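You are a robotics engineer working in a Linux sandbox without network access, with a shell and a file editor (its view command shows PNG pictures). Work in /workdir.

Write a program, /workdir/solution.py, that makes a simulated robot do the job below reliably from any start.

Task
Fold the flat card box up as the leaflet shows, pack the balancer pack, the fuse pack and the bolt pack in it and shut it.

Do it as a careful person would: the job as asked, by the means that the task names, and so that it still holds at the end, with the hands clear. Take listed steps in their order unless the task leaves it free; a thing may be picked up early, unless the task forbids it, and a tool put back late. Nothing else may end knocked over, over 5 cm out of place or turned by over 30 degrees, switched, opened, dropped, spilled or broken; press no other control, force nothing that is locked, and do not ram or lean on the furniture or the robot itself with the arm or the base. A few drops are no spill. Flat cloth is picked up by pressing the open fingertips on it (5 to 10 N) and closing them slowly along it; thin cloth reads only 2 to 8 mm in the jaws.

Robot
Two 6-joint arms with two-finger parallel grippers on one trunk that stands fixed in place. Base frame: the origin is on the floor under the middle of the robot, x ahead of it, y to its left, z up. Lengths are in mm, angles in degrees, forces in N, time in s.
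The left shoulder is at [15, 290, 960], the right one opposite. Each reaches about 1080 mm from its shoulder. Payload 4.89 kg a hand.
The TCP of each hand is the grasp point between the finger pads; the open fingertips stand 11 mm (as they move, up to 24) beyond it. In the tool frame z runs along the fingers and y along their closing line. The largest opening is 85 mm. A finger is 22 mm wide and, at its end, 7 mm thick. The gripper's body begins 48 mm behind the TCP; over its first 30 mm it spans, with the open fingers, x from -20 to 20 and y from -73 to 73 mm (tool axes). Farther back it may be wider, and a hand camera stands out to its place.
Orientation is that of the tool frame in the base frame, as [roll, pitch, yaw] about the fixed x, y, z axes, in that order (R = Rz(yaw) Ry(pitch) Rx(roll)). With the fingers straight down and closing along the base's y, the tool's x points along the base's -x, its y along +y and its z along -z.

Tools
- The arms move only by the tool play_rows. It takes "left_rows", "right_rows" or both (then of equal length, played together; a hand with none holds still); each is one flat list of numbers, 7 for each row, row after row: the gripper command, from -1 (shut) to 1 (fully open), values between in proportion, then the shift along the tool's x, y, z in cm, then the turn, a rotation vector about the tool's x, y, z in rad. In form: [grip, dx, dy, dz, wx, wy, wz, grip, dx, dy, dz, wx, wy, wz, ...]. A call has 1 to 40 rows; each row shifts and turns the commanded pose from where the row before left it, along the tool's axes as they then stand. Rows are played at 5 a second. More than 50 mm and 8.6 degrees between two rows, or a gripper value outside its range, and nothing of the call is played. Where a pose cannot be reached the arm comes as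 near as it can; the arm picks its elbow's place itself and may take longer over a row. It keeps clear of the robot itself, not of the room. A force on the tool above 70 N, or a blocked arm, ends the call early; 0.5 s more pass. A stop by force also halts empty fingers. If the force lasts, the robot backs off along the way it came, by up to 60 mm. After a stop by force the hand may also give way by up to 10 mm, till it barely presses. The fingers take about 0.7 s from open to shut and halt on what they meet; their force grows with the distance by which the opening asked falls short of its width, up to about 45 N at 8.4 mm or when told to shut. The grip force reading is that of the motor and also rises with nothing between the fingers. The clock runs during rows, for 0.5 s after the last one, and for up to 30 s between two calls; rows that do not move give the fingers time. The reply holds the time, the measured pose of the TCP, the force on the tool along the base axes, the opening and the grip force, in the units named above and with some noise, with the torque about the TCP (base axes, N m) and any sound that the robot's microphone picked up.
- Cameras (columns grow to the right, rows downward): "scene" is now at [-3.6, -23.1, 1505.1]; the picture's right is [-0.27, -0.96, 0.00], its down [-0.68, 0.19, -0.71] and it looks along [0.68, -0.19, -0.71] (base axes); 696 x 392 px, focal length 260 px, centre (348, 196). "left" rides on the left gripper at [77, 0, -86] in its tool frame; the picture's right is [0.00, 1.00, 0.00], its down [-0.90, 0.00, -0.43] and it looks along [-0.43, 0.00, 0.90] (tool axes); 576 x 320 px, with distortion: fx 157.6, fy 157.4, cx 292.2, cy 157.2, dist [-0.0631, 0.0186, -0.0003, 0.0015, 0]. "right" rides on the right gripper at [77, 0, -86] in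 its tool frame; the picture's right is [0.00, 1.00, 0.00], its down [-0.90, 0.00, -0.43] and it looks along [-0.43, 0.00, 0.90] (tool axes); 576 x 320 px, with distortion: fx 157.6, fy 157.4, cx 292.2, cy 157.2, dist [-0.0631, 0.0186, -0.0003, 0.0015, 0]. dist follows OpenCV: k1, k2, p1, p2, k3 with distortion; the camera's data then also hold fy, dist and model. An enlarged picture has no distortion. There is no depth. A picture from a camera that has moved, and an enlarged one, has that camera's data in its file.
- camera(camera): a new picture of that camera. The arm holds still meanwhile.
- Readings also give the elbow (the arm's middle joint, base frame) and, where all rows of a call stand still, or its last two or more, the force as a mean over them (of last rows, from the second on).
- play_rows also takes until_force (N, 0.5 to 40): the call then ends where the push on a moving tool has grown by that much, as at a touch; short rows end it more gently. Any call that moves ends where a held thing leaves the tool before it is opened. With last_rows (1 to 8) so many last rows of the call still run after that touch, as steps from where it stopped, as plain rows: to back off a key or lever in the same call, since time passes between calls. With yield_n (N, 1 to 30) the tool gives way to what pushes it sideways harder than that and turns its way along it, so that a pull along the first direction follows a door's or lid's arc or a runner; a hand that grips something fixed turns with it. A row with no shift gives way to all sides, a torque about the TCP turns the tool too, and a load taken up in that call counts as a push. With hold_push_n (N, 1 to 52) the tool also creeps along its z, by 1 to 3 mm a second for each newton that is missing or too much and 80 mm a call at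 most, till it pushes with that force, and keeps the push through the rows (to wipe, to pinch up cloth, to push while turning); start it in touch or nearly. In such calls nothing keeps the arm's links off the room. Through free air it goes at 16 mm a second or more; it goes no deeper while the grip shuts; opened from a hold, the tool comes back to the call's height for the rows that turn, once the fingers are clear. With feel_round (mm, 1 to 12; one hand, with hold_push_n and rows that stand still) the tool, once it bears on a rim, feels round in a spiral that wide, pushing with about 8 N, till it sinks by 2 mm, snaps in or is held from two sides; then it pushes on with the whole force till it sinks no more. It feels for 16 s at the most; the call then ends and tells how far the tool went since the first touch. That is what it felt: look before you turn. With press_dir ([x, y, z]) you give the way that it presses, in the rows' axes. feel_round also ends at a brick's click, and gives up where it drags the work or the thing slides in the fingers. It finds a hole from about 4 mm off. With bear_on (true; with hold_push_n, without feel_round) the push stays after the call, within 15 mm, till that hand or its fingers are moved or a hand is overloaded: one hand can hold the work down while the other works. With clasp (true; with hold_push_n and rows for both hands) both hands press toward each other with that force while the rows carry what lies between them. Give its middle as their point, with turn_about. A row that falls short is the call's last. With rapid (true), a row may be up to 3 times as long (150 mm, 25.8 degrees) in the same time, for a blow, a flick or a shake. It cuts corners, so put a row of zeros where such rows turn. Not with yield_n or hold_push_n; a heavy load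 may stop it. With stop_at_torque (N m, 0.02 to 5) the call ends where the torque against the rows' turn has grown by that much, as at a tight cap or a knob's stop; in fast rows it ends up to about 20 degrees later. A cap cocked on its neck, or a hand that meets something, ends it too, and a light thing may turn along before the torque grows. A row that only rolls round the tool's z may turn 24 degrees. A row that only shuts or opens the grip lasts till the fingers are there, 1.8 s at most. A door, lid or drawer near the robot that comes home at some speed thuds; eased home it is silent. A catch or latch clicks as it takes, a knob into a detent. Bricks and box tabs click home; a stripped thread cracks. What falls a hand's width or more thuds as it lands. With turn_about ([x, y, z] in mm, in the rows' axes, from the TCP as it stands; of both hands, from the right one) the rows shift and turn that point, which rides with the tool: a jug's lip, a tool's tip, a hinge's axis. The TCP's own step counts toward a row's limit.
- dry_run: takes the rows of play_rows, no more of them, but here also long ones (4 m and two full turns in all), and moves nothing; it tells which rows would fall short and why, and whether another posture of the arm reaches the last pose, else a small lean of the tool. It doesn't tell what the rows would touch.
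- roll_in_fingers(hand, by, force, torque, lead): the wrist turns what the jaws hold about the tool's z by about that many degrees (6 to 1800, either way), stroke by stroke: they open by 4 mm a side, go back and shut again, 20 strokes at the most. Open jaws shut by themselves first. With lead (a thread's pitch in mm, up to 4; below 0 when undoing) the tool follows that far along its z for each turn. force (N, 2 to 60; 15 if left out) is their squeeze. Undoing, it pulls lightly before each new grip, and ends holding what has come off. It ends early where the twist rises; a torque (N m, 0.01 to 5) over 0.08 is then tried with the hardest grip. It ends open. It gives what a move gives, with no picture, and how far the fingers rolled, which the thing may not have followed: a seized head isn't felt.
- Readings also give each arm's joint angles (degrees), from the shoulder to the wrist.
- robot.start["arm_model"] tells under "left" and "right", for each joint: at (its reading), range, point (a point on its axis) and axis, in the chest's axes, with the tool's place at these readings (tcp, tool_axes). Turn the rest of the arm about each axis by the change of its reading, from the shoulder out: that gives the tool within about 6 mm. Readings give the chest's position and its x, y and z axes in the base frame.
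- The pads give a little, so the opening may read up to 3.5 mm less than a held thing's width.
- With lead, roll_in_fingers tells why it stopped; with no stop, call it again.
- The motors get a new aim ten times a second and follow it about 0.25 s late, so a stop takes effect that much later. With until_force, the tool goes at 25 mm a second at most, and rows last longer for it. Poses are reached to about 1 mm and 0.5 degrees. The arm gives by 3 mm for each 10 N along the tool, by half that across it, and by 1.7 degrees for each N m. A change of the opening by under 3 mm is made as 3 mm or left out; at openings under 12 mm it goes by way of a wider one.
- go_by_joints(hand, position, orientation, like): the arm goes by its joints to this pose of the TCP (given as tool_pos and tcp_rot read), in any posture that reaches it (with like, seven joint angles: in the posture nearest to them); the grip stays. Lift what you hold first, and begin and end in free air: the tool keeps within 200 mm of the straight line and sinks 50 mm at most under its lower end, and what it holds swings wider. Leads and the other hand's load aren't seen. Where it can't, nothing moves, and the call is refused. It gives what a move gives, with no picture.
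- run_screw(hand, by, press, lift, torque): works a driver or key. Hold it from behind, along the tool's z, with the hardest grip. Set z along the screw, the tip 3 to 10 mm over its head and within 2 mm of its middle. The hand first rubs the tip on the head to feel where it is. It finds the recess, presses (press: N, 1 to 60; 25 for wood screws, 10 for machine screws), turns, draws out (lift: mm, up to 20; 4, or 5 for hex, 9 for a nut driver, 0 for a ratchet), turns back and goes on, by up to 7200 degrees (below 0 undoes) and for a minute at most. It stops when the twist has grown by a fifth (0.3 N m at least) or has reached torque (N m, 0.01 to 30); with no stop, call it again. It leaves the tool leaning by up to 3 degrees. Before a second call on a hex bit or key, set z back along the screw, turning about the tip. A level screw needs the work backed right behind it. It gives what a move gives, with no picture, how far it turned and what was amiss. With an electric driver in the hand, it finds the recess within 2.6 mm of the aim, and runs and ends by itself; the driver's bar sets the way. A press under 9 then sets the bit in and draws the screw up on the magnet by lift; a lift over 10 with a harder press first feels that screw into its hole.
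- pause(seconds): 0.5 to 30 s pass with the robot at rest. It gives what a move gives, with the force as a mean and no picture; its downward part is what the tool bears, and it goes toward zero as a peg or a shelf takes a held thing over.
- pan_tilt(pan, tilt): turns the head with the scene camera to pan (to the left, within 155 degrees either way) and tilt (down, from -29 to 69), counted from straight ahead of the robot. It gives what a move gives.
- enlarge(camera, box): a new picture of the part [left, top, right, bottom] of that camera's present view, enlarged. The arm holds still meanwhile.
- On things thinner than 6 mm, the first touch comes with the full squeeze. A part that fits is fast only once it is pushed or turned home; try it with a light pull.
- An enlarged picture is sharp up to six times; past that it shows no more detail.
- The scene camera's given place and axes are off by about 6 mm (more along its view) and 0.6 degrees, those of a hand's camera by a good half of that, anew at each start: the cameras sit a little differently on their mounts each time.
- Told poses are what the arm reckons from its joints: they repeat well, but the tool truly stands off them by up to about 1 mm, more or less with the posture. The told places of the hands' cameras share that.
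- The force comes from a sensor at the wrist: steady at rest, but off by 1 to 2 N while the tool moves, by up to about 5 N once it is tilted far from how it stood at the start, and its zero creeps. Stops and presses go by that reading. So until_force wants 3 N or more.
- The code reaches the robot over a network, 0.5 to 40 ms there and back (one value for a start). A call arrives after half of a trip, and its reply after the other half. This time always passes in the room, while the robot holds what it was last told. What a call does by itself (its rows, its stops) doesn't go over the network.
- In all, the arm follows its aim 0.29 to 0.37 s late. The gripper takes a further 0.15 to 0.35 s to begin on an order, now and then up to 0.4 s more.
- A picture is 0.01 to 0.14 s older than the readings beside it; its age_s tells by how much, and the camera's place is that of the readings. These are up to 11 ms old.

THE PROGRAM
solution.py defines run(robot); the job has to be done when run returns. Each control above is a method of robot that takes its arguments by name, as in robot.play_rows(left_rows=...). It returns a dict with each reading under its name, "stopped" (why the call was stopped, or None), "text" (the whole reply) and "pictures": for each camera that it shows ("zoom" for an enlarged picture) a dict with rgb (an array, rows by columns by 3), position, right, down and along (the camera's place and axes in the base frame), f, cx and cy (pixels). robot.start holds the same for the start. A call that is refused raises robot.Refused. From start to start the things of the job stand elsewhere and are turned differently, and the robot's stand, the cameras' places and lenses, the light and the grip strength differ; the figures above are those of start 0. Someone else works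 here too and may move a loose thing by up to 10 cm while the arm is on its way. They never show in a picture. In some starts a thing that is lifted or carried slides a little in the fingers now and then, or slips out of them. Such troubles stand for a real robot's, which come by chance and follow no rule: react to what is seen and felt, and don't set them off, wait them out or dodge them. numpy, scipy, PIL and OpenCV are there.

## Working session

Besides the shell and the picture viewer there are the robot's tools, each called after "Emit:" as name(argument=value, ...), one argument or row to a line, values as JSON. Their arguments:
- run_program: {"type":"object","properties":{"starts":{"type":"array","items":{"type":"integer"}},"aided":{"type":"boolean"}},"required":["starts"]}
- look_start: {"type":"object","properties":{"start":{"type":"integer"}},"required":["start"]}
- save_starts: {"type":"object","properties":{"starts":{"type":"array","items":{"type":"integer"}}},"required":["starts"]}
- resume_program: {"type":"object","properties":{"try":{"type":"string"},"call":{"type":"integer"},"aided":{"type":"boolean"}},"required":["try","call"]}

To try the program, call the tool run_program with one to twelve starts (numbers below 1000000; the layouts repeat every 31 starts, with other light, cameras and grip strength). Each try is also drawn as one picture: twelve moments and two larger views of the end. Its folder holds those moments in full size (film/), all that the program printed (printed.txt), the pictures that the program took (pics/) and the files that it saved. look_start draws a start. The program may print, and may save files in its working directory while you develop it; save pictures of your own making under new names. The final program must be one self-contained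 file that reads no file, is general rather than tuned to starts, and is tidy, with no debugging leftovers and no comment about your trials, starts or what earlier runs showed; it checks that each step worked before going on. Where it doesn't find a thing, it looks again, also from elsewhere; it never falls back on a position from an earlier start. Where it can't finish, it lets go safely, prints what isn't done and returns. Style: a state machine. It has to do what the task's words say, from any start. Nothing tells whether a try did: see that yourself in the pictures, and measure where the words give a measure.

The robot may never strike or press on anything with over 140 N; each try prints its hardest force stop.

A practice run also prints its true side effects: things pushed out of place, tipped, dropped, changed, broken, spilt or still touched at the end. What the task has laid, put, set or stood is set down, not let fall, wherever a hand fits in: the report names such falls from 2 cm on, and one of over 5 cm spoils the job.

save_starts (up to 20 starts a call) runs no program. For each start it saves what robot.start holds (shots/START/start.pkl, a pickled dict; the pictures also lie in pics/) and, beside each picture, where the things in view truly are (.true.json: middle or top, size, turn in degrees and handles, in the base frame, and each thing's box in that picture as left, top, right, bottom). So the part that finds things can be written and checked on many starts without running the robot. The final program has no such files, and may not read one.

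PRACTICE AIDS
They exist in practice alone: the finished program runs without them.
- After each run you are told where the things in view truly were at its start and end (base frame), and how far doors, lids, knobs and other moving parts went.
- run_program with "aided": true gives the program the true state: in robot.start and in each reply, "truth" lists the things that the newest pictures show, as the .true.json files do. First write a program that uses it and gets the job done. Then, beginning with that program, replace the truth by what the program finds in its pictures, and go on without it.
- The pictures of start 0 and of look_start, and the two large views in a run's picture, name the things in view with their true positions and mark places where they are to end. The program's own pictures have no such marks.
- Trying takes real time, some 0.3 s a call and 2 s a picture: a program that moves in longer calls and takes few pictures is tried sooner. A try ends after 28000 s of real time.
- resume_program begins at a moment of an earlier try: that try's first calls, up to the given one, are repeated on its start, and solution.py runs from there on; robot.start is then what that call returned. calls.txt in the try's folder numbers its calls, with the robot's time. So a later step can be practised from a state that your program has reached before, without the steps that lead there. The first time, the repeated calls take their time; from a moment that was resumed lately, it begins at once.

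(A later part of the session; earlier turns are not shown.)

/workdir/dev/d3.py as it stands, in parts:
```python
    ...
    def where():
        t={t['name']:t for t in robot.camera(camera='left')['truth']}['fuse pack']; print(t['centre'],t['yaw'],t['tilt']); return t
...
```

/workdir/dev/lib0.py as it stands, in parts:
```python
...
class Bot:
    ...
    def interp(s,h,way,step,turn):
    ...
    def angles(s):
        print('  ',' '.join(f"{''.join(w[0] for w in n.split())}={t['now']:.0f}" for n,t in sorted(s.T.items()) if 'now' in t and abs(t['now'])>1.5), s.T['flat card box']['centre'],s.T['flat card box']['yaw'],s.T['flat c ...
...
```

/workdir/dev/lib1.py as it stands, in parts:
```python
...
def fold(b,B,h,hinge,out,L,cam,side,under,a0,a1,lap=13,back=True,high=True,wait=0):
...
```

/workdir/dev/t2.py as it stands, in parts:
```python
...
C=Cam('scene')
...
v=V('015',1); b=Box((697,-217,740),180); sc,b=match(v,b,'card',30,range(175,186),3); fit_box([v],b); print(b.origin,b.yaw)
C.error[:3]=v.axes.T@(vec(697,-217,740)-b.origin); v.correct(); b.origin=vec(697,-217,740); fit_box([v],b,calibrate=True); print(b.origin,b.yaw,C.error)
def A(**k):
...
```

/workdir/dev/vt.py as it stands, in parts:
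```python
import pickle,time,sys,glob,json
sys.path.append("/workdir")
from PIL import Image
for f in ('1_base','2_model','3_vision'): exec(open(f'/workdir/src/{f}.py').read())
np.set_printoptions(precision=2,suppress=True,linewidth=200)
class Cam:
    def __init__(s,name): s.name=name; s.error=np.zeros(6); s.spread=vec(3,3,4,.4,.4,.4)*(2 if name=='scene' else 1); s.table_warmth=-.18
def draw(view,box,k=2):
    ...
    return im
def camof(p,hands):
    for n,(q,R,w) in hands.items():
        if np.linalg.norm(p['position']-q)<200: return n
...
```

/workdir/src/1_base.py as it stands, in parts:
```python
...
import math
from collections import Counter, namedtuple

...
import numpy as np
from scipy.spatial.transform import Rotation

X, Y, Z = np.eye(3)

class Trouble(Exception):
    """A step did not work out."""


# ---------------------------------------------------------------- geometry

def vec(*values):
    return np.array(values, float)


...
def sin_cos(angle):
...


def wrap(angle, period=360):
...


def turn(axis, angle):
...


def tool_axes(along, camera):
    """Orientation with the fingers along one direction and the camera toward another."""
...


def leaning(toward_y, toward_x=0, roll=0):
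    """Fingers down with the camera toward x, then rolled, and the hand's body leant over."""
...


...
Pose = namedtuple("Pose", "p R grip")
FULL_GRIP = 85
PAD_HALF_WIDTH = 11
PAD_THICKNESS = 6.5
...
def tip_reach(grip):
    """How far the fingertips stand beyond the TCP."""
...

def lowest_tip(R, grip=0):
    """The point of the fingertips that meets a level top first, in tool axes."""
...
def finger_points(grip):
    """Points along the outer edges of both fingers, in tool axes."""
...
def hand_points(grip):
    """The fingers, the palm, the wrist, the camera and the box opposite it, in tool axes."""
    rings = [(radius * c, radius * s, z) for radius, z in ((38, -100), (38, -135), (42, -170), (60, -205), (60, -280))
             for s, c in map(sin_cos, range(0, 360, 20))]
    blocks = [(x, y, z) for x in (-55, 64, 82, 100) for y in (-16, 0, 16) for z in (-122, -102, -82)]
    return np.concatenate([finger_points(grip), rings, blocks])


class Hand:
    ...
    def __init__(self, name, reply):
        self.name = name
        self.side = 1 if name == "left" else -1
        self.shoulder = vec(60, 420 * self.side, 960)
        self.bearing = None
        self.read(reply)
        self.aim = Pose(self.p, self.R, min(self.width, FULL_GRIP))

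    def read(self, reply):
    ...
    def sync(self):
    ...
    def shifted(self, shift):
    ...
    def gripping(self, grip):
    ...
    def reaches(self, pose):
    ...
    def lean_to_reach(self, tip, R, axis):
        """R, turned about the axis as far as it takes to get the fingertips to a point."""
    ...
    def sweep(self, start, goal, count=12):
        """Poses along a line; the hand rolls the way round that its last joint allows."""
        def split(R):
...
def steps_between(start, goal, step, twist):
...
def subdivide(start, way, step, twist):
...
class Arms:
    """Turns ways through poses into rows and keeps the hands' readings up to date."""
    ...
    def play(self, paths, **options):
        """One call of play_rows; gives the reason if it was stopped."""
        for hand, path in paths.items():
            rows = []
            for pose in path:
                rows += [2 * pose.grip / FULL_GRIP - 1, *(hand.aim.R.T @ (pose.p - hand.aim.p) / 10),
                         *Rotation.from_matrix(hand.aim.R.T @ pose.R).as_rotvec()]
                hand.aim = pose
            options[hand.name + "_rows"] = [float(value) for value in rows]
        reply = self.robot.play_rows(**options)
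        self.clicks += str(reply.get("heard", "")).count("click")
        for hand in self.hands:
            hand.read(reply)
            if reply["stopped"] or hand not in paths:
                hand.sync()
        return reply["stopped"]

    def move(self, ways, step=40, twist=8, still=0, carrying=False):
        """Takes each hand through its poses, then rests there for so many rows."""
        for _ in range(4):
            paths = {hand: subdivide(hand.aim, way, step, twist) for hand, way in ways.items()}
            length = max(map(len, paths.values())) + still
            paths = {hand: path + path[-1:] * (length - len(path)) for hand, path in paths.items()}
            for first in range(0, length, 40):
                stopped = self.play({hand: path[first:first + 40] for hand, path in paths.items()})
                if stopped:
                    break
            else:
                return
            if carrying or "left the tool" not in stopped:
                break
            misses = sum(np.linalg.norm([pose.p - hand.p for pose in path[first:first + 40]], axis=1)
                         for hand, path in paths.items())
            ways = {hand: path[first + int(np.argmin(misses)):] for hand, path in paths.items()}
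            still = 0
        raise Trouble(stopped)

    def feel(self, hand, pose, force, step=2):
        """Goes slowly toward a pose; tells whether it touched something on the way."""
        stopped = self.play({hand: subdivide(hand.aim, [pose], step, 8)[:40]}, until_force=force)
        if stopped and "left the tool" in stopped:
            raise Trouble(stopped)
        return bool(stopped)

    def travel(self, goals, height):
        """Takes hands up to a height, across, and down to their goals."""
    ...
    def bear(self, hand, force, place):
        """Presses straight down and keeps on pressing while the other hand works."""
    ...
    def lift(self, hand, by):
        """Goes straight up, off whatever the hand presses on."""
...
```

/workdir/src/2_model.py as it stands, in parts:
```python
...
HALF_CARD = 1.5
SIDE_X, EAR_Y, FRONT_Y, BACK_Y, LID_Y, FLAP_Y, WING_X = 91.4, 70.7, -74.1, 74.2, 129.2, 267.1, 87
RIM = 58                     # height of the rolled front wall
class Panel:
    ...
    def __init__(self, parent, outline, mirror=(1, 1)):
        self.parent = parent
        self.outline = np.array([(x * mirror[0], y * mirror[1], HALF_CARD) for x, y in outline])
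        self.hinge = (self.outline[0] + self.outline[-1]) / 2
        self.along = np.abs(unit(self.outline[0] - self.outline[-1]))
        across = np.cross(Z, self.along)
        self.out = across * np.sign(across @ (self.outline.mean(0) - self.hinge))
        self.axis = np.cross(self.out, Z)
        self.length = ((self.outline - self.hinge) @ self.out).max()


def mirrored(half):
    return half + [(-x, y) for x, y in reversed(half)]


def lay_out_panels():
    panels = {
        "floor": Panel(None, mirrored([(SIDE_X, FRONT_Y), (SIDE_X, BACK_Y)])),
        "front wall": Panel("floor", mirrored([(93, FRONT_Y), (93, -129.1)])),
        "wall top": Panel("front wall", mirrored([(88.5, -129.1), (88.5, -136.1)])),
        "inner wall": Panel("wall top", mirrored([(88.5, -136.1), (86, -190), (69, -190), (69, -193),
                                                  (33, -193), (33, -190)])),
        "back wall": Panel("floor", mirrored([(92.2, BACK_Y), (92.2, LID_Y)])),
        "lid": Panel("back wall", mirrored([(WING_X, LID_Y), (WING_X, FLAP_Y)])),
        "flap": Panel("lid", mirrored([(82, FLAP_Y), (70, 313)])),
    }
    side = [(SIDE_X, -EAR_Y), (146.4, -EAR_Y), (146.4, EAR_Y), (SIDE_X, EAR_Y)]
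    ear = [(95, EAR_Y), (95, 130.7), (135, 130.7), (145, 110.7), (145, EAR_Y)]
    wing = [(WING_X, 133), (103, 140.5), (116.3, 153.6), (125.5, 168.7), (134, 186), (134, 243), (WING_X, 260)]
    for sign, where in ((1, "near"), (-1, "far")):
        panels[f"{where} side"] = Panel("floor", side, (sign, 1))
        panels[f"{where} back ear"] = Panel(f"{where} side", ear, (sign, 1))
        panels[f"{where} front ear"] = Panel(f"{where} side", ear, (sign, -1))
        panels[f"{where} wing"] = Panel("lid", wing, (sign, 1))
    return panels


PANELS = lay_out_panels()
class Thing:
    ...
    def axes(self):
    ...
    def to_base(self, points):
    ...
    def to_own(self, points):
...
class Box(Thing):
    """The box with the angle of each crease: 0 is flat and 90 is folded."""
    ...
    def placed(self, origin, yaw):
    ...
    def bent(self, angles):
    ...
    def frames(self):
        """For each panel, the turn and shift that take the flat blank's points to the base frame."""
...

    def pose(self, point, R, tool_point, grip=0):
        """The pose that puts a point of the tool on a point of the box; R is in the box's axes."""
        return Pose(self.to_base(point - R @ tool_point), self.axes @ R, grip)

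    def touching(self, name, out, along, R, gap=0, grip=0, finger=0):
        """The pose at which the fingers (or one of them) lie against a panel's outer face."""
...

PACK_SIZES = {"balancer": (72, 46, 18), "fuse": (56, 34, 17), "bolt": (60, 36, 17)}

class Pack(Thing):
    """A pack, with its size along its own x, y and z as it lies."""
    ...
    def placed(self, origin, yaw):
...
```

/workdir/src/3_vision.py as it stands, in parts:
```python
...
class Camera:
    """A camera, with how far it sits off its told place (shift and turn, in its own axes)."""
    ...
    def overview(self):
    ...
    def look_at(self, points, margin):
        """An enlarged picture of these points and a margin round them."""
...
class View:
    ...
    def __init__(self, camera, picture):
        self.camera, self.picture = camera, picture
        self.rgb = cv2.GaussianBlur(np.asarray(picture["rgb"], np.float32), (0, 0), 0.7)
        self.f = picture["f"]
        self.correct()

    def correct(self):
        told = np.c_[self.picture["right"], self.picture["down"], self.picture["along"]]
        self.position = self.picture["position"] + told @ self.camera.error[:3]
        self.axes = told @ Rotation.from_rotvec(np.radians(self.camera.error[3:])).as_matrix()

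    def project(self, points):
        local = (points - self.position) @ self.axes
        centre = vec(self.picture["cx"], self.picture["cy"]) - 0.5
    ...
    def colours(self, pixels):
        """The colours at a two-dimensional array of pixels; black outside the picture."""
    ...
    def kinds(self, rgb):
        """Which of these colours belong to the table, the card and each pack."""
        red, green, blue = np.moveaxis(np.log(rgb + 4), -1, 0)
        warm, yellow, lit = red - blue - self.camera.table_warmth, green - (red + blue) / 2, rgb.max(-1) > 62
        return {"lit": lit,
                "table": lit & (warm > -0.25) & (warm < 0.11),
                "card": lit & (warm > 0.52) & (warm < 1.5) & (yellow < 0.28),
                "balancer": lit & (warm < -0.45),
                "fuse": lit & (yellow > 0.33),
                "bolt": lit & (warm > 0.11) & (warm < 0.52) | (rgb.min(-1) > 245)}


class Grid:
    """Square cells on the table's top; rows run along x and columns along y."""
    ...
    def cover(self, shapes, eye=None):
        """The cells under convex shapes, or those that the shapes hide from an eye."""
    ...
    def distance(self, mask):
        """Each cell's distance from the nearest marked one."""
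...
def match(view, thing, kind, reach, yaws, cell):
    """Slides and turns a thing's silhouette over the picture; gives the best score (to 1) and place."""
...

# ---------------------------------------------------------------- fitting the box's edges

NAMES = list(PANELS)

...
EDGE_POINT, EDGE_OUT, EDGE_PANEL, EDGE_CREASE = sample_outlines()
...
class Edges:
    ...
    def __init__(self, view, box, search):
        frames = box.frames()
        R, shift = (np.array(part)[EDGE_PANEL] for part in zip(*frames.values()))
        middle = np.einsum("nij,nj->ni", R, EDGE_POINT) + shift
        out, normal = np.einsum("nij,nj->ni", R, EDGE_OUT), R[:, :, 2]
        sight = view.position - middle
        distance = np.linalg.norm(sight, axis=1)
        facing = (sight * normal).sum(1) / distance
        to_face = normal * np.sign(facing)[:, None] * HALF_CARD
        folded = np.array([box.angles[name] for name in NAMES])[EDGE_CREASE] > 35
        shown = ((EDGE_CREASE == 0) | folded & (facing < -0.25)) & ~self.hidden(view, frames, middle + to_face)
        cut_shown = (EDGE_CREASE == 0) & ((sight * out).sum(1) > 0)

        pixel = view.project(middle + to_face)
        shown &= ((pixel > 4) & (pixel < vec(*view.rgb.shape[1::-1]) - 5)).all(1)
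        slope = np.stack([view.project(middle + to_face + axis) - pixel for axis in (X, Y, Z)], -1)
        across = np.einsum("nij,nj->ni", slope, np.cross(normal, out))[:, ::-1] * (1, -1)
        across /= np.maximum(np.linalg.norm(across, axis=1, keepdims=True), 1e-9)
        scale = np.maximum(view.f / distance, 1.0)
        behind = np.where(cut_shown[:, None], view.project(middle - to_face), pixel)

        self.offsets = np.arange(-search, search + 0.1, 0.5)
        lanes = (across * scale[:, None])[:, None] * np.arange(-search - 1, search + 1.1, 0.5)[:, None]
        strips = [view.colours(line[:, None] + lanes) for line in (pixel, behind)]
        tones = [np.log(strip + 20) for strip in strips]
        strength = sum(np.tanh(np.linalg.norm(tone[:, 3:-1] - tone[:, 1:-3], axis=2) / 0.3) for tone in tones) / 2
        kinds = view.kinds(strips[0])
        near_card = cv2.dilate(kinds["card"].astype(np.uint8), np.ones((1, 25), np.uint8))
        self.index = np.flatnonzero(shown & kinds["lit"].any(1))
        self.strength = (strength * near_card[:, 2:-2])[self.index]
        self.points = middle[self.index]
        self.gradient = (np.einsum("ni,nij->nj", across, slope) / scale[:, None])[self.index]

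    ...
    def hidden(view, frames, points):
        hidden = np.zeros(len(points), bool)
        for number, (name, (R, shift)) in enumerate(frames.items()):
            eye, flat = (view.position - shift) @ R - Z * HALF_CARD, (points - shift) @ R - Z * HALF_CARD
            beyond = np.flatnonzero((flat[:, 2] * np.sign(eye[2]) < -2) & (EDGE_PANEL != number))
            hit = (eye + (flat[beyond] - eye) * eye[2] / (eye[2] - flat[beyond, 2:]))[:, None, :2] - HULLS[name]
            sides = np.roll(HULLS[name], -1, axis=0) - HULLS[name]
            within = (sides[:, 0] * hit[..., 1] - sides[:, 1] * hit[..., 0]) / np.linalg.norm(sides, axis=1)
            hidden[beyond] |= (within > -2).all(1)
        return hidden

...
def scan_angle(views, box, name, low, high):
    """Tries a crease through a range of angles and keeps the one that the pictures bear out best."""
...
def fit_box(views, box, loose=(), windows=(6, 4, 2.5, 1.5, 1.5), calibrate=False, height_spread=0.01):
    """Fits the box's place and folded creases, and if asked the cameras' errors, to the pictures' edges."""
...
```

View /workdir/v/m.png

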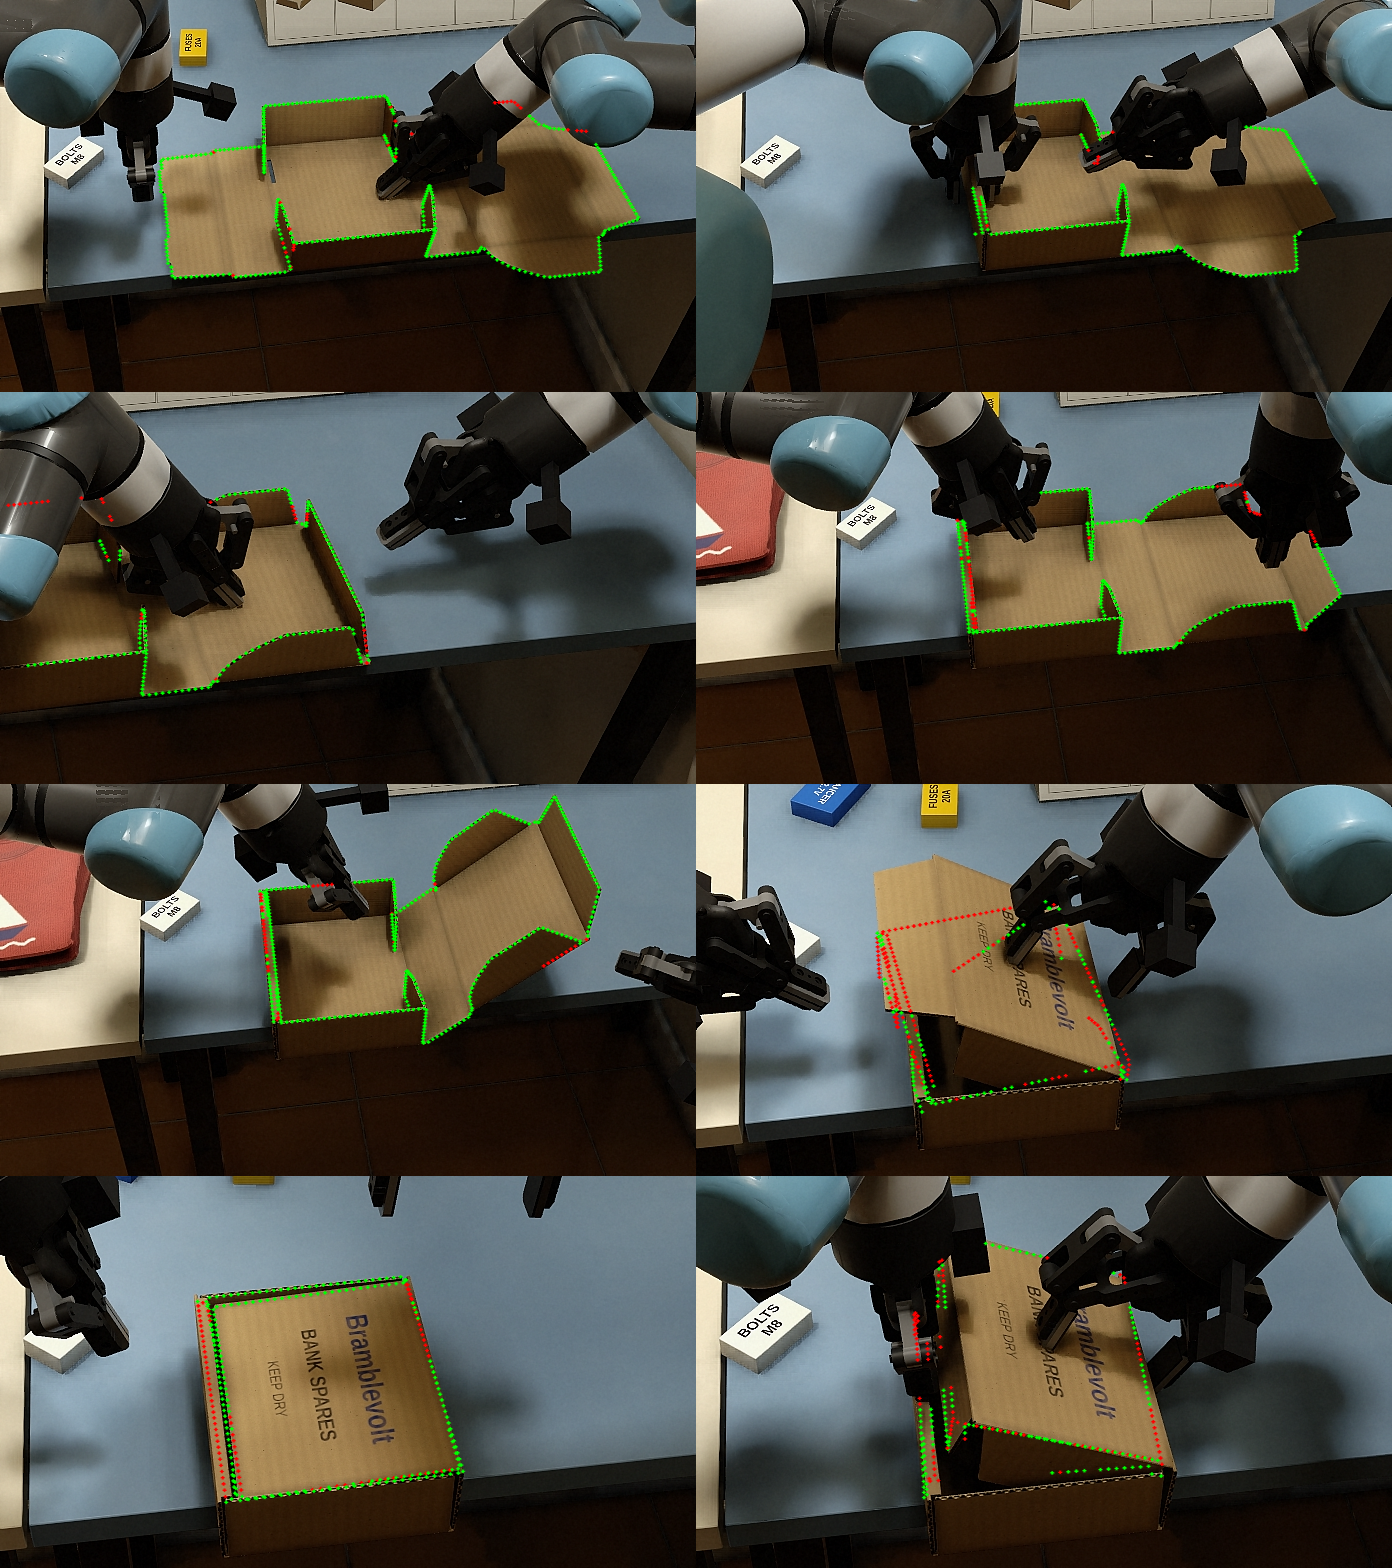

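```bash
cd /workdir && python3 - <<'E'
s=open('src/3_vision.py').read()
s=s.replace('''"card": lit & (warm > 0.52) & (warm < 1.5) & (yellow < 0.28),''','''"card": (rgb[..., 0] > 28) & (warm > 0.55) & (red - green < 0.55) & (yellow < 0.33),''')
s=s.replace('''        folded = np.array([box.angles[name] for name in NAMES])[EDGE_CREASE] > 35
''','''        to_face = np.where(EDGE_CREASE[:, None] > 0, 0.8 * (to_face + out * HALF_CARD), to_face)
        folded = np.array([box.angles[name] for name in NAMES])[EDGE_CREASE] > 45
''')
s=s.replace('''shown & kinds["lit"].any(1))''','''shown & ((kinds["card"] | kinds["table"]).mean(1) > 0.2))''')
s=s.replace("np.log(strip + 20)","np.log(strip + 12)")
open('src/3_vision.py','w').write(s)
s=open('dev/t2.py').read()
s=s.replace("fit_box([v],b,calibrate=True); print","fit_box([v],b,calibrate=True); C.error[:3]+=v.axes.T@(vec(697,-217,740)-b.origin); print")
open('dev/t2.py','w').write(s)
E
python3 dev/t2.py
```

```text
[ 696.29 -186.29  740.  ] 180.84991104625377
[ 665.53 -192.27  740.  ] 183.50213301308705 [ 20.47 -21.48  32.73  -0.96   1.06  -0.92]
015 -1 0.59 0.75 [ 697. -253.  740.] [ 704.14 -246.88  740.  ] 180.0 {'near side': (79, 0.95), 'far side': (91, 0.92), 'near front ear': (88, 0.84), 'far front ear': (88, 0.84), 'near back ear': (80, 0.86), 'far back ear': (92, 0.8)} 1.6s
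024 1 0.45 0.94 [ 697. -244.  740.] [ 703.37 -243.74  740.  ] 180.5 {'front wall': (94, 0.91)} 0.5s
024 -1 0.32 0.87 [ 706. -155.  740.] [ 701.22 -146.3   740.  ] 181.0 {'near wing': (92, 0.91), 'far wing': (100, 0.63), 'flap': (115, 0.79)} 1.0s
031 1 0.59 0.90 [ 665. -138.  740.] [ 672.96 -137.54  740.  ] 179.5 {'near wing': (94, 0.86), 'far wing': (98, 0.66), 'flap': (51, 0.8), 'near back ear': (95, 0.85), 'far back ear': (94, 0.86)} 1.8s
031 2 0.59 0.91 [ 668. -141.  740.] [ 672.53 -137.94  740.  ] 179.4 {'back wall': (39, 0.83), 'lid': (5, 0.84), 'flap': (43, 0.77)} 1.6s
031 -1 0.63 0.77 [ 671. -138.  740.] [ 673.27 -137.95  740.  ] 180.0 {'lid': (54, 0.69), 'flap': (51, 0.61)} 1.3s
034 -1 0.72 0.96 [ 668. -135.  740.] [ 670.67 -135.44  740.  ] 180.4 {'lid': (87, 0.94)} 1.0s
034 4 0.49 0.87 [ 683. -147.  740.] [ 682.51 -146.92  740.  ] 175.4 {'lid': (68, 0.81), 'flap': (102, 0.85)} 1.2s
```

```bash
cd /workdir && python3 - <<'E'
s=open('src/1_base.py').read()
s=s.replace('''    blocks = [(x, y, z) for x in (-55, 64, 82, 100) for y in (-16, 0, 16) for z in (-122, -102, -82)]
''','''    blocks = [(x, y, z) for x in (*range(-57, -35, 6), *range(42, 103, 6)) for y in (-17, 0, 17) for z in (-123, -81)]
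''')
open('src/1_base.py','w').write(s)
s=open('src/2_model.py').read()
s=s.replace('''        self.length = ((self.outline - self.hinge) @ self.out).max()
''','''        self.length = ((self.outline - self.hinge) @ self.out).max()
        self.bounds = ConvexHull(self.outline[:, :2]).equations

    def beyond(self, points):
        """How far points of the flat blank's plane lie outside the outline."""
        return (points[:, :2] @ self.bounds[:, :2].T + self.bounds[:, 2]).max(1)
''')
s=s.replace('''    def pose(self, point, R''','''    def clearance(self, points):
        """About how near the nearest of these points comes to the card."""
        gaps = []
        for name, (R, shift) in self.frames().items():
            flat = (points - shift) @ R
            gaps.append(np.maximum(PANELS[name].beyond(flat), np.abs(flat[:, 2] - HALF_CARD) - HALF_CARD).min())
        return min(gaps)

    def pose(self, point, R''')
open('src/2_model.py','w').write(s)
s=open('src/1_base.py').read().replace("from scipy.spatial.transform","from scipy.spatial import ConvexHull\nfrom scipy.spatial.transform").replace("import Rotation\n","import Rotation\nfrom scipy.stats import siegelslopes\n"); open('src/1_base.py','w').write(s)
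s=open('src/3_vision.py').read()
a=s.index("            hit = (eye"); b=s.index("        return hidden")
s=s[:a]+"            hit = eye + (flat[behind] - eye) * eye[2] / (eye[2] - flat[behind, 2:])\n            hidden[behind] |= PANELS[name].beyond(hit) < 2\n"+s[b:]
s=s.replace("beyond = np.flatnonzero","behind = np.flatnonzero")
s='\n'.join(l for l in s.split('\n') if not l.startswith('HULLS'))
s=s.replace('''

# ---------------------------------------------------------------- fitting''','''

def find_pack(view, guess, reach):
    """Looks for a pack within reach of a guess, lying on any of its faces; None if it isn't there."""
    length, width, height = PACK_SIZES[guess.name]
    best = 0.6, None
    for size, doubt in (((length, width, height), 0), ((length, height, width), 0.05), ((width, height, length), 0.05)):
        _, pack = match(view, Pack(guess.name, guess.origin, 0, size), guess.name, reach, range(0, 180, 10), 3)
        score, pack = match(view, pack, guess.name, 10, pack.yaw + np.arange(-9, 10, 1.5), 1)
        if score - doubt > best[0]:
            best = score - doubt, pack
        if best[0] > 0.85:
            break
    return best[1]


# ---------------------------------------------------------------- fitting''')
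s=s.replace('''        self.f = picture["f"]
        self.correct()
''','''        self.f = picture["f"]
        self.correct()

    def learn_table_colour(self, points):
        """Takes the table's colour from those of these points on it that show."""
        rgb = self.colours(self.project(points)[None])[0]
        warmth = np.log((rgb[:, 0] + 4) / (rgb[:, 2] + 4))[rgb.max(1) > 70]
        if (warmth < 0.1).sum() > 30:
            self.camera.table_warmth = np.median(warmth[warmth < 0.1])
''')
open('src/3_vision.py','w').write(s)
E
cat > src/4_table.py <<'E'


# ---------------------------------------------------------------- the table and the ways over it

def largest_part(mask):
    count, labels, stats, _ = cv2.connectedComponentsWithStats(without_specks(mask).astype(np.uint8))
    if count < 2:
        raise Trouble("the table is not to be seen")
    return labels == 1 + stats[1:, cv2.CC_STAT_AREA].argmax()


def without_specks(mask, size=3):
    return cv2.morphologyEx(mask.astype(np.uint8), cv2.MORPH_OPEN, np.ones((size, size), np.uint8)) > 0


class Table:
    """The table's front edge and left end, its free top, and the heights of what else stands about."""

    def __init__(self, view, box, packs):
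        self.z = box.origin[2]
        self.grid = grid = Grid(box.origin[:2] - vec(500, 700), box.origin[:2] + vec(500, 800), self.z, 4)
        rgb = view.colours(view.project(grid.points))
        kinds = view.kinds(rgb)
        top = largest_part(kinds["table"])
        top = largest_part(top & (rgb[..., 2] > 0.6 * np.median(rgb[top, 2])))
        shapes = [shape for thing in (box, *packs) for shape in thing.shapes()]
        covered = grid.distance(grid.cover(shapes, view.position)) < 14
        x, y = grid.points[..., 0], grid.points[..., 1]

        columns = np.flatnonzero(top.sum(0) > 20)
        rows = top.argmax(0)[columns]
        bare = ~covered[rows, columns]
        self.slope, self.front = siegelslopes(x[rows, columns][bare] - 2, y[rows, columns][bare])
        self.left_end = np.median(np.where(top, y, -1e4).max(1)[top.sum(1) > 20])

        depth = x - self.front - self.slope * y
        beside = y > self.left_end - 6
        other = without_specks(~(top | covered | beside & kinds["bolt"]) & (depth > 15), 5)
        self.heights = other * np.where(beside, 50.0, 320.0)
        self.room = np.minimum(grid.distance(other), np.minimum(depth - 20, self.left_end + 12 - y))

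    def place(self, box, depth, y):
        """The box square to the front edge, with the middle of its floor so far behind it."""
        return box.placed(vec(self.front + self.slope * y + depth, y, self.z), 180 - math.degrees(self.slope))

    def folding_place(self, box):
        return self.place(box, 70, min(self.left_end - 213, -130))

    def lid_place(self, box, depth=57):
        return self.place(box, depth, min(self.left_end / 2 - 110, -50))

    def packing_place(self, box):
        return self.lid_place(box, 100)


Grasp = namedtuple("Grasp", "hand quarter lean opening")
SQUEEZE = 4
HOVER = 35


def grasp_pose(pack, grasp, opening=0, rise=0):
    """The hand on a pack: its camera toward one of the pack's four sides, leaning that way."""
    width = pack.size[1 - grasp.quarter % 2]
    R = turn(Z, pack.yaw + 90 * grasp.quarter) @ leaning(0, grasp.lean)
    height = max(pack.size[2] - 18, 0) + 4.5 + PAD_HALF_WIDTH * abs(sin_cos(grasp.lean)[0])
    return Pose(pack.origin + Z * (height + rise) - R[:, 2] * tip_reach(width), R, min(width + opening, FULL_GRIP))


class Planner:
    """Finds grasps, places and ways that keep a hand and its load clear of everything."""

    def __init__(self, table, box, others):
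        self.table, self.box, self.others = table, box, list(others)
        heights = table.heights.copy()
        for pack in self.others:
            heights[table.grid.cover(pack.shapes())] = pack.origin[2] + pack.size[2] - table.z
        self.heights = cv2.dilate(heights, np.ones((3, 3), np.uint8))

    def clear(self, hand, poses, margin, load=()):
        if not all(hand.reaches(pose) for pose in poses):
            return False
        body = np.array([*hand_points(poses[-1].grip), *load])
        points = np.concatenate([pose.p + body @ pose.R.T for pose in poses])
        above = points[:, 2] - self.table.z - self.heights[self.table.grid.cells(points)]
        return above.min() > margin and self.box.clearance(points) > margin

    def way(self, hand, start, goal, pack=None):
        """The lowest clear way between two poses, with the pack that is held at the start; or None."""
        load = (pack.corners() - start.p) @ start.R if pack else ()
        detours = [[], *[[self.box.to_base(point)] for point in ((-190, 0, 120), (0, -40, 150), (0, -40, 260))]]
        for detour in detours:
            for height in (60, 105, 150):
                ends = [pose._replace(p=vec(*pose.p[:2], max(pose.p[2], self.table.z + height))) for pose in (start, goal)]
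                corners = np.array([ends[0].p, *detour, ends[1].p])
                gone = np.r_[0, np.linalg.norm(np.diff(corners, axis=0), axis=1).cumsum()]
                count = max(math.ceil(gone[-1] / 20), steps_between(start, goal, 20, 8))
                line = np.transpose([np.interp(np.linspace(0, gone[-1], count + 1)[1:], gone, axis) for axis in corners.T])
                poses = [pose._replace(p=p) for pose, p in zip(hand.sweep(*ends, count), line)]
                if self.clear(hand, poses, 10, load):
                    return [ends[0], *poses]
        return None

    def grasps(self, hands, pack):
        """The grasps that fit a pack, the most upright first."""
        for lean in (0, 8, -8, 15, -15, 25, -25, 34, -35, -45, -52):
            for hand in hands:
                for quarter in sorted(range(4), key=lambda k: abs(wrap(pack.yaw + 90 * k - 180))):
                    for opening in (24, 9):
                        grasp = Grasp(hand, quarter, lean, opening)
                        if self.fits(pack, grasp, opening):
                            yield grasp
                            break

    def fits(self, pack, grasp, opening):
        return self.clear(grasp.hand, [grasp_pose(pack, grasp, opening, rise) for rise in (0, 15, 30, 45)], 1)

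    def transfer(self, hands, pack, places):
        """A grasp and one of the places that the pack can be carried to with it; or None."""
        for grasp in self.grasps(hands, pack):
            fitting = (place for place in places if self.fits(place, grasp, 6))
            for place in islice(fitting, 4):
                if self.way(grasp.hand, grasp_pose(pack, grasp), grasp_pose(place, grasp), pack):
                    return grasp, place
        return None

    def free_places(self, pack, keep_off, near):
        """Places on the table for a pack, off the marked cells, the nearest to a point first."""
        grid = self.table.grid
        free = (self.table.room > 45) & (grid.distance(keep_off) > 30)
        for other in self.others:
            free &= np.linalg.norm(grid.points - other.origin, axis=2) > 95
        points = sorted(grid.points[::5, ::5][free[::5, ::5]], key=lambda point: np.linalg.norm(point - near))
        return [pack.placed(point, pack.yaw + change) for point in points[:30]
                for change in (0, 30, -30, 60, -60, 90, -90)]
E
sed -i 's/^from collections import Counter, namedtuple/from collections import Counter, namedtuple\nfrom itertools import islice/' src/1_base.py
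cat > src/5_job.py <<'E'


# ---------------------------------------------------------------- the job

TABLE_HEIGHT = 740           # a first guess; the hand feels for the real one
SET_ROWS = 24                # rows for which a crease is held bent so that it takes a set
TRAY_HOLD = vec(0, 10, 3), leaning(-30, 0, 90)


class Lever:
    """A closed fingertip that works a panel round its crease from outside."""

    def __init__(self, box, name, along, R):
        panel = PANELS[name]
        self.box, self.R, self.out, self.length = box, R, panel.out, panel.length
        self.hinge = panel.hinge + panel.along * along
        self.point = lowest_tip(R) - (panel.out @ R) * (PAD_HALF_WIDTH, PAD_THICKNESS, 0)

    def at(self, out, up, lean=0):
        return self.box.pose(self.hinge + self.out * out + Z * up, turn(np.cross(Z, self.out), lean) @ self.R, self.point)

    def arc(self, angle, radius, lean=0):
        s, c = sin_cos(angle)
        return self.at(radius * c + HALF_CARD * s, radius * s - HALF_CARD * c, lean)

    def under(self, angle, lean, lap=13):
        """The panel's edge rides on the leaning finger until the fingertip meets its face."""
        if angle >= 90 - lean:
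            return self.arc(angle, self.length - lap, lean)
        (s, c), (lean_s, lean_c) = sin_cos(angle), sin_cos(lean)
        return self.at(self.length * c + HALF_CARD * s - lap * lean_s, self.length * s - HALF_CARD * c - lap * lean_c, lean)


class Job:
    """The state machine. Each state looks, does what is still to do, and checks the outcome."""

    def __init__(self, robot):
        self.robot = robot
        self.arms = Arms(robot)
        self.left, self.right = self.arms.hands
        self.scene = Camera(robot, "scene")
        self.eyes = {hand: Camera(robot, hand.name, hand) for hand in self.arms.hands}
        self.box = Box(vec(850, -200, TABLE_HEIGHT), 180)
        self.table = None
        self.packs = {}
        self.states = {
            "find the box and the packs": self.survey,
            "lay the flat box along the table's edge": self.lay_out,
            "check the cameras against the flat box": self.calibrate,
            "fold the sides up": self.fold_sides,
            "fold the back ears in": self.fold_back_ears,
            "fold the front ears in": self.fold_front_ears,
            "roll the front wall over and lock it": self.close_front,
            "fold the lid's wings and flap": self.fold_lid_edges,
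            "raise the back wall": self.raise_back_wall,
            "pack the three packs": self.pack,
            "shut the lid": self.shut,
        }

    def run(self):
        to_do, failures = list(self.states), Counter()
        while to_do:
            state = to_do[0]
            try:
                self.states[state]()
                to_do.pop(0)
            except (Trouble, self.robot.Refused) as trouble:
                print(f"Could not {state}: {trouble}")
                self.let_go()
                failures[state] += 1
                if failures[state] > 3:
                    print("Not done:", "; ".join(to_do))
                    return
        print("The box is folded, packed and shut.")

    # ------------------------------------------------------------ getting about

    def above(self, height):
        return self.box.origin[2] + height

    def resting(self, hand):
        place = (480, 300) if hand is self.left else (400, -540)
        return Pose(vec(*place, self.above(260)), leaning(0, 0, 180), hand.aim.grip)

    def stand_clear(self, *hands):
        for hand in hands or self.arms.hands:
            self.release(hand)
            if np.linalg.norm(hand.aim.p - self.resting(hand).p) > 20:
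                self.go(hand, self.resting(hand))

    def go(self, hand, goal):
        """Takes an empty hand to a pose, round whatever is known to stand in the way."""
        way = self.table and self.planner().way(hand, hand.aim, goal)
        if way:
            self.arms.move({hand: way[::2] + way[-1:]})
        self.arms.travel({hand: goal}, self.above(0 if way else 260))

    def release(self, hand):
        if hand.bearing is not None:
            self.arms.lift(hand, 100)

    def hold(self, hand, point, R, force):
        """Holds the box down with a closed fingertip."""
        if hand.bearing is not None and np.allclose(hand.bearing, point):
            return
        self.release(hand)
        for _ in range(3):
            aimed = self.box.origin
            leant = self.box.axes.T @ hand.lean_to_reach(self.box.to_base(point + Z * 50), self.box.axes @ R, self.box.axes @ Y)
            hover = self.box.pose(vec(*point[:2], 90), leant, lowest_tip(leant))
            self.arms.travel({hand: hover}, self.above(115))
            self.look()
            if np.linalg.norm(self.box.origin - aimed) < 8:
                self.arms.move({hand: [self.box.pose(point + Z * rise, leant, lowest_tip(leant)) for rise in (9, 2, -1)]})
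                self.arms.bear(hand, force, point)
                return
        raise Trouble("the box does not stay where it was seen")

    def let_go(self):
        """Sets down what is held, and takes the hands off the work."""
        for hand in (self.right, self.left):
            try:
                hand.sync()
                if hand.loaded:
                    self.arms.feel(hand, hand.shifted(Z * (self.above(15) - hand.p[2])), 4, step=4)
                    hand.loaded = False
                if 3 < hand.width < 75:
                    self.arms.move({hand: [hand.gripping(hand.width + 10)]}, still=3)
                if hand.p[2] < self.above(200):
                    self.arms.lift(hand, 90)
            except (Trouble, self.robot.Refused) as trouble:
                print(f"The {hand.name} hand could not let go: {trouble}")
        try:
            self.stand_clear()
        except (Trouble, self.robot.Refused) as trouble:
            print(f"The hands could not stand clear: {trouble}")

    # ------------------------------------------------------------ looking

    def look(self, expected=None, check=()):
        """Measures the box anew: creases near their expected angles, those to check at any angle."""
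        expected = expected or {}
        box = self.box.bent(expected)
        loose = [*expected, *check]
        for reach in (0, 130):
            view = self.scene.look_at(box.corners(), 20 + reach)
            if reach:
                _, box = match(view, box, "card", reach, box.yaw + np.arange(-40, 41, 2), 4)
                view = self.scene.look_at(box.corners(), 20)
            fitted = box.bent({})
            fit_box([view], fitted, loose)
            for name in check:
                scan_angle([view], fitted, name, 0, 115)
            if fit_box([view], fitted, loose, (3, 2, 1.5)) > 0.75:
                self.box = fitted
                return
        raise Trouble("the box is not to be seen in the shape that it should have")

    def look_over_table(self):
        """With the hands aside, finds the packs wherever they are."""
        self.stand_clear()
        for pan in (None, 10, -35):
            if pan is not None:
                self.turn_head(pan)
            view = self.scene.look_at(self.table_corners, 30)
            middle, reach = self.table_corners.mean(0), np.ptp(self.table_corners, axis=0)[:2] / 2 + 20
            packs = {name: find_pack(view, Pack(name, middle, 0), reach) for name in PACK_SIZES}
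            packs = {name: pack or self.packs.get(name) for name, pack in packs.items()}
            if all(packs.values()):
                self.packs = packs
                return view
        raise Trouble("not all three packs are to be seen")

    def turn_head(self, pan):
        self.robot.pan_tilt(pan=pan, tilt=43)
        return self.scene.overview()

    def spot(self, hand, pack, reach):
        """Looks for a pack with a hand's camera."""
        return find_pack(self.eyes[hand].look_at(pack.corners(), reach), pack, reach)

    def planner(self, pack=None):
        return Planner(self.table, self.box, [other for other in self.packs.values() if other is not pack])

    # ------------------------------------------------------------ states: making ready

    def survey(self):
        self.arms.travel({hand: self.resting(hand) for hand in self.arms.hands}, self.above(260))
        for pan in (-15, 25, -55):
            view = self.turn_head(pan)
            score, box = match(view, self.box, "card", vec(400, 700), range(0, 360, 6), 8)
            if score > 0.6:
                break
        else:
            raise Trouble("the flat box is not to be seen")
        view.learn_table_colour(self.round_about(box))
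        grid = Grid(box.origin - 700, box.origin + 700, box.origin[2], 8)
        top = grid.points[largest_part(view.kinds(view.colours(view.project(grid.points)))["table"])]
        low, high = np.percentile(top, (0.3, 99.7), axis=0)
        self.table_corners = np.array([(x, y, low[2]) for x in (low[0], high[0]) for y in (low[1], high[1])])
        view = self.look_over_table()
        _, self.box = match(view, box, "card", 24, box.yaw + np.arange(-5, 6), 3)
        fit_box([view], self.box)
        self.table = Table(view, self.box, self.packs.values())
        self.feel_height()

    @staticmethod
    def round_about(box):
        return box.to_base([(175 * c, 60 + 290 * s, 0) for s, c in map(sin_cos, range(360))])

    def feel_height(self):
        hand, point = self.right, self.box.to_base((-20, 150, 3))
        R = hand.lean_to_reach(point + Z * 80, leaning(0, 0, 180), -Y)
        tip = R @ lowest_tip(R)
        self.arms.travel({hand: Pose(point + Z * 30 - tip, R, 0)}, self.above(100))
        if not self.arms.feel(hand, hand.shifted(-Z * 70), 4, step=3):
            raise Trouble("the flat box is not to be felt")
        self.table.z = self.box.origin[2] = self.table_corners[:, 2] = hand.p[2] + tip[2] - 2.5

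    def lay_out(self):
        """Moves the packs out of the way and slides the flat box to where it will be folded."""
        spots = {self.left: (vec(40, -100, 3), leaning(-20)), self.right: (vec(-20, 190, 3), leaning(0))}
        grid = self.table.grid
        for _ in range(12):
            goal = self.table.folding_place(self.box)
            tray = self.table.packing_place(self.box).shapes()[:1]
            needed = (grid.distance(grid.cover(goal.shapes() + tray)) < 42) | (grid.distance(self.swept(goal)) < 15)
            in_the_way = [pack for pack in self.packs.values() if needed[grid.cells(pack.corners())].any()]
            if not in_the_way and self.is_at(goal):
                return
            if not in_the_way:
                self.slide(goal, spots)
            elif not any(self.park(pack, grid.distance(needed) < 12) for pack in in_the_way):
                self.slide(self.clear_of_packs(goal), spots)
            self.look()
        raise Trouble("the flat box does not come to its place")

    def swept(self, goal):
        shift, swing = goal.origin - self.box.origin, wrap(goal.yaw - self.box.yaw)
        return self.table.grid.cover([shape for t in np.linspace(0, 1.1, 9) for shape in
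                                      self.box.placed(self.box.origin + shift * t, self.box.yaw + swing * t).shapes()])

    def clear_of_packs(self, goal):
        """The nearest place along the edge that the flat box can be slid to without meeting a pack."""
        cells = self.table.grid.cells(np.concatenate([pack.corners() for pack in self.packs.values()]))
        places = [goal.placed(goal.to_base(Y * shift), goal.yaw) for shift in range(0, 260, 20)]
        return max(places, key=lambda place: min(self.table.grid.distance(self.swept(place))[cells].min(), 15))

    def is_at(self, goal):
        off = goal.to_own(self.box.origin)
        return abs(off[0]) < 6 and abs(off[1]) < 12 and abs(wrap(goal.yaw - self.box.yaw)) < 2

    def slide(self, goal, spots):
        """Presses fingertips on the box and draws it along; they slip a little, so they go farther."""
        downs, ends = {}, {}
        for hand, (point, R) in spots.items():
            self.release(hand)
            start = self.box.to_base(point)
            end = start + 1.1 * (goal.to_base(point) - start)
            R = goal.axes @ R
            for place in (start, end):
                R = hand.lean_to_reach(place + Z * 60, R, np.cross(place - hand.shoulder, Z))
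            downs[hand], ends[hand] = (Pose(place - Z * 8 - R @ lowest_tip(R), R, 0) for place in (start, end))
        self.arms.travel({hand: pose._replace(p=pose.p + Z * 18) for hand, pose in downs.items()}, self.above(105))
        self.arms.move({hand: [pose] for hand, pose in downs.items()}, step=5, still=1)
        self.arms.move({hand: [Pose(p, pose.R, 0) for p in np.linspace(hand.aim.p, pose.p, 14)] for hand, pose in ends.items()}, still=1)
        self.arms.move({hand: [hand.shifted(Z * 15), hand.shifted(Z * 85)] for hand in spots})

    def bring_to(self, goal, spots):
        for _ in range(4):
            if self.is_at(goal):
                return
            self.slide(goal, spots)
            self.look()
        raise Trouble("the box does not slide to its place")

    def calibrate(self):
        """Each hand looks at the flat box from opposite sides, which shows how every camera sits."""
        views = []
        for hand, stands in ((self.left, ((40, -120, -80), (20, -20, 80))), (self.right, ((0, 0, 80), (0, 150, -80)))):
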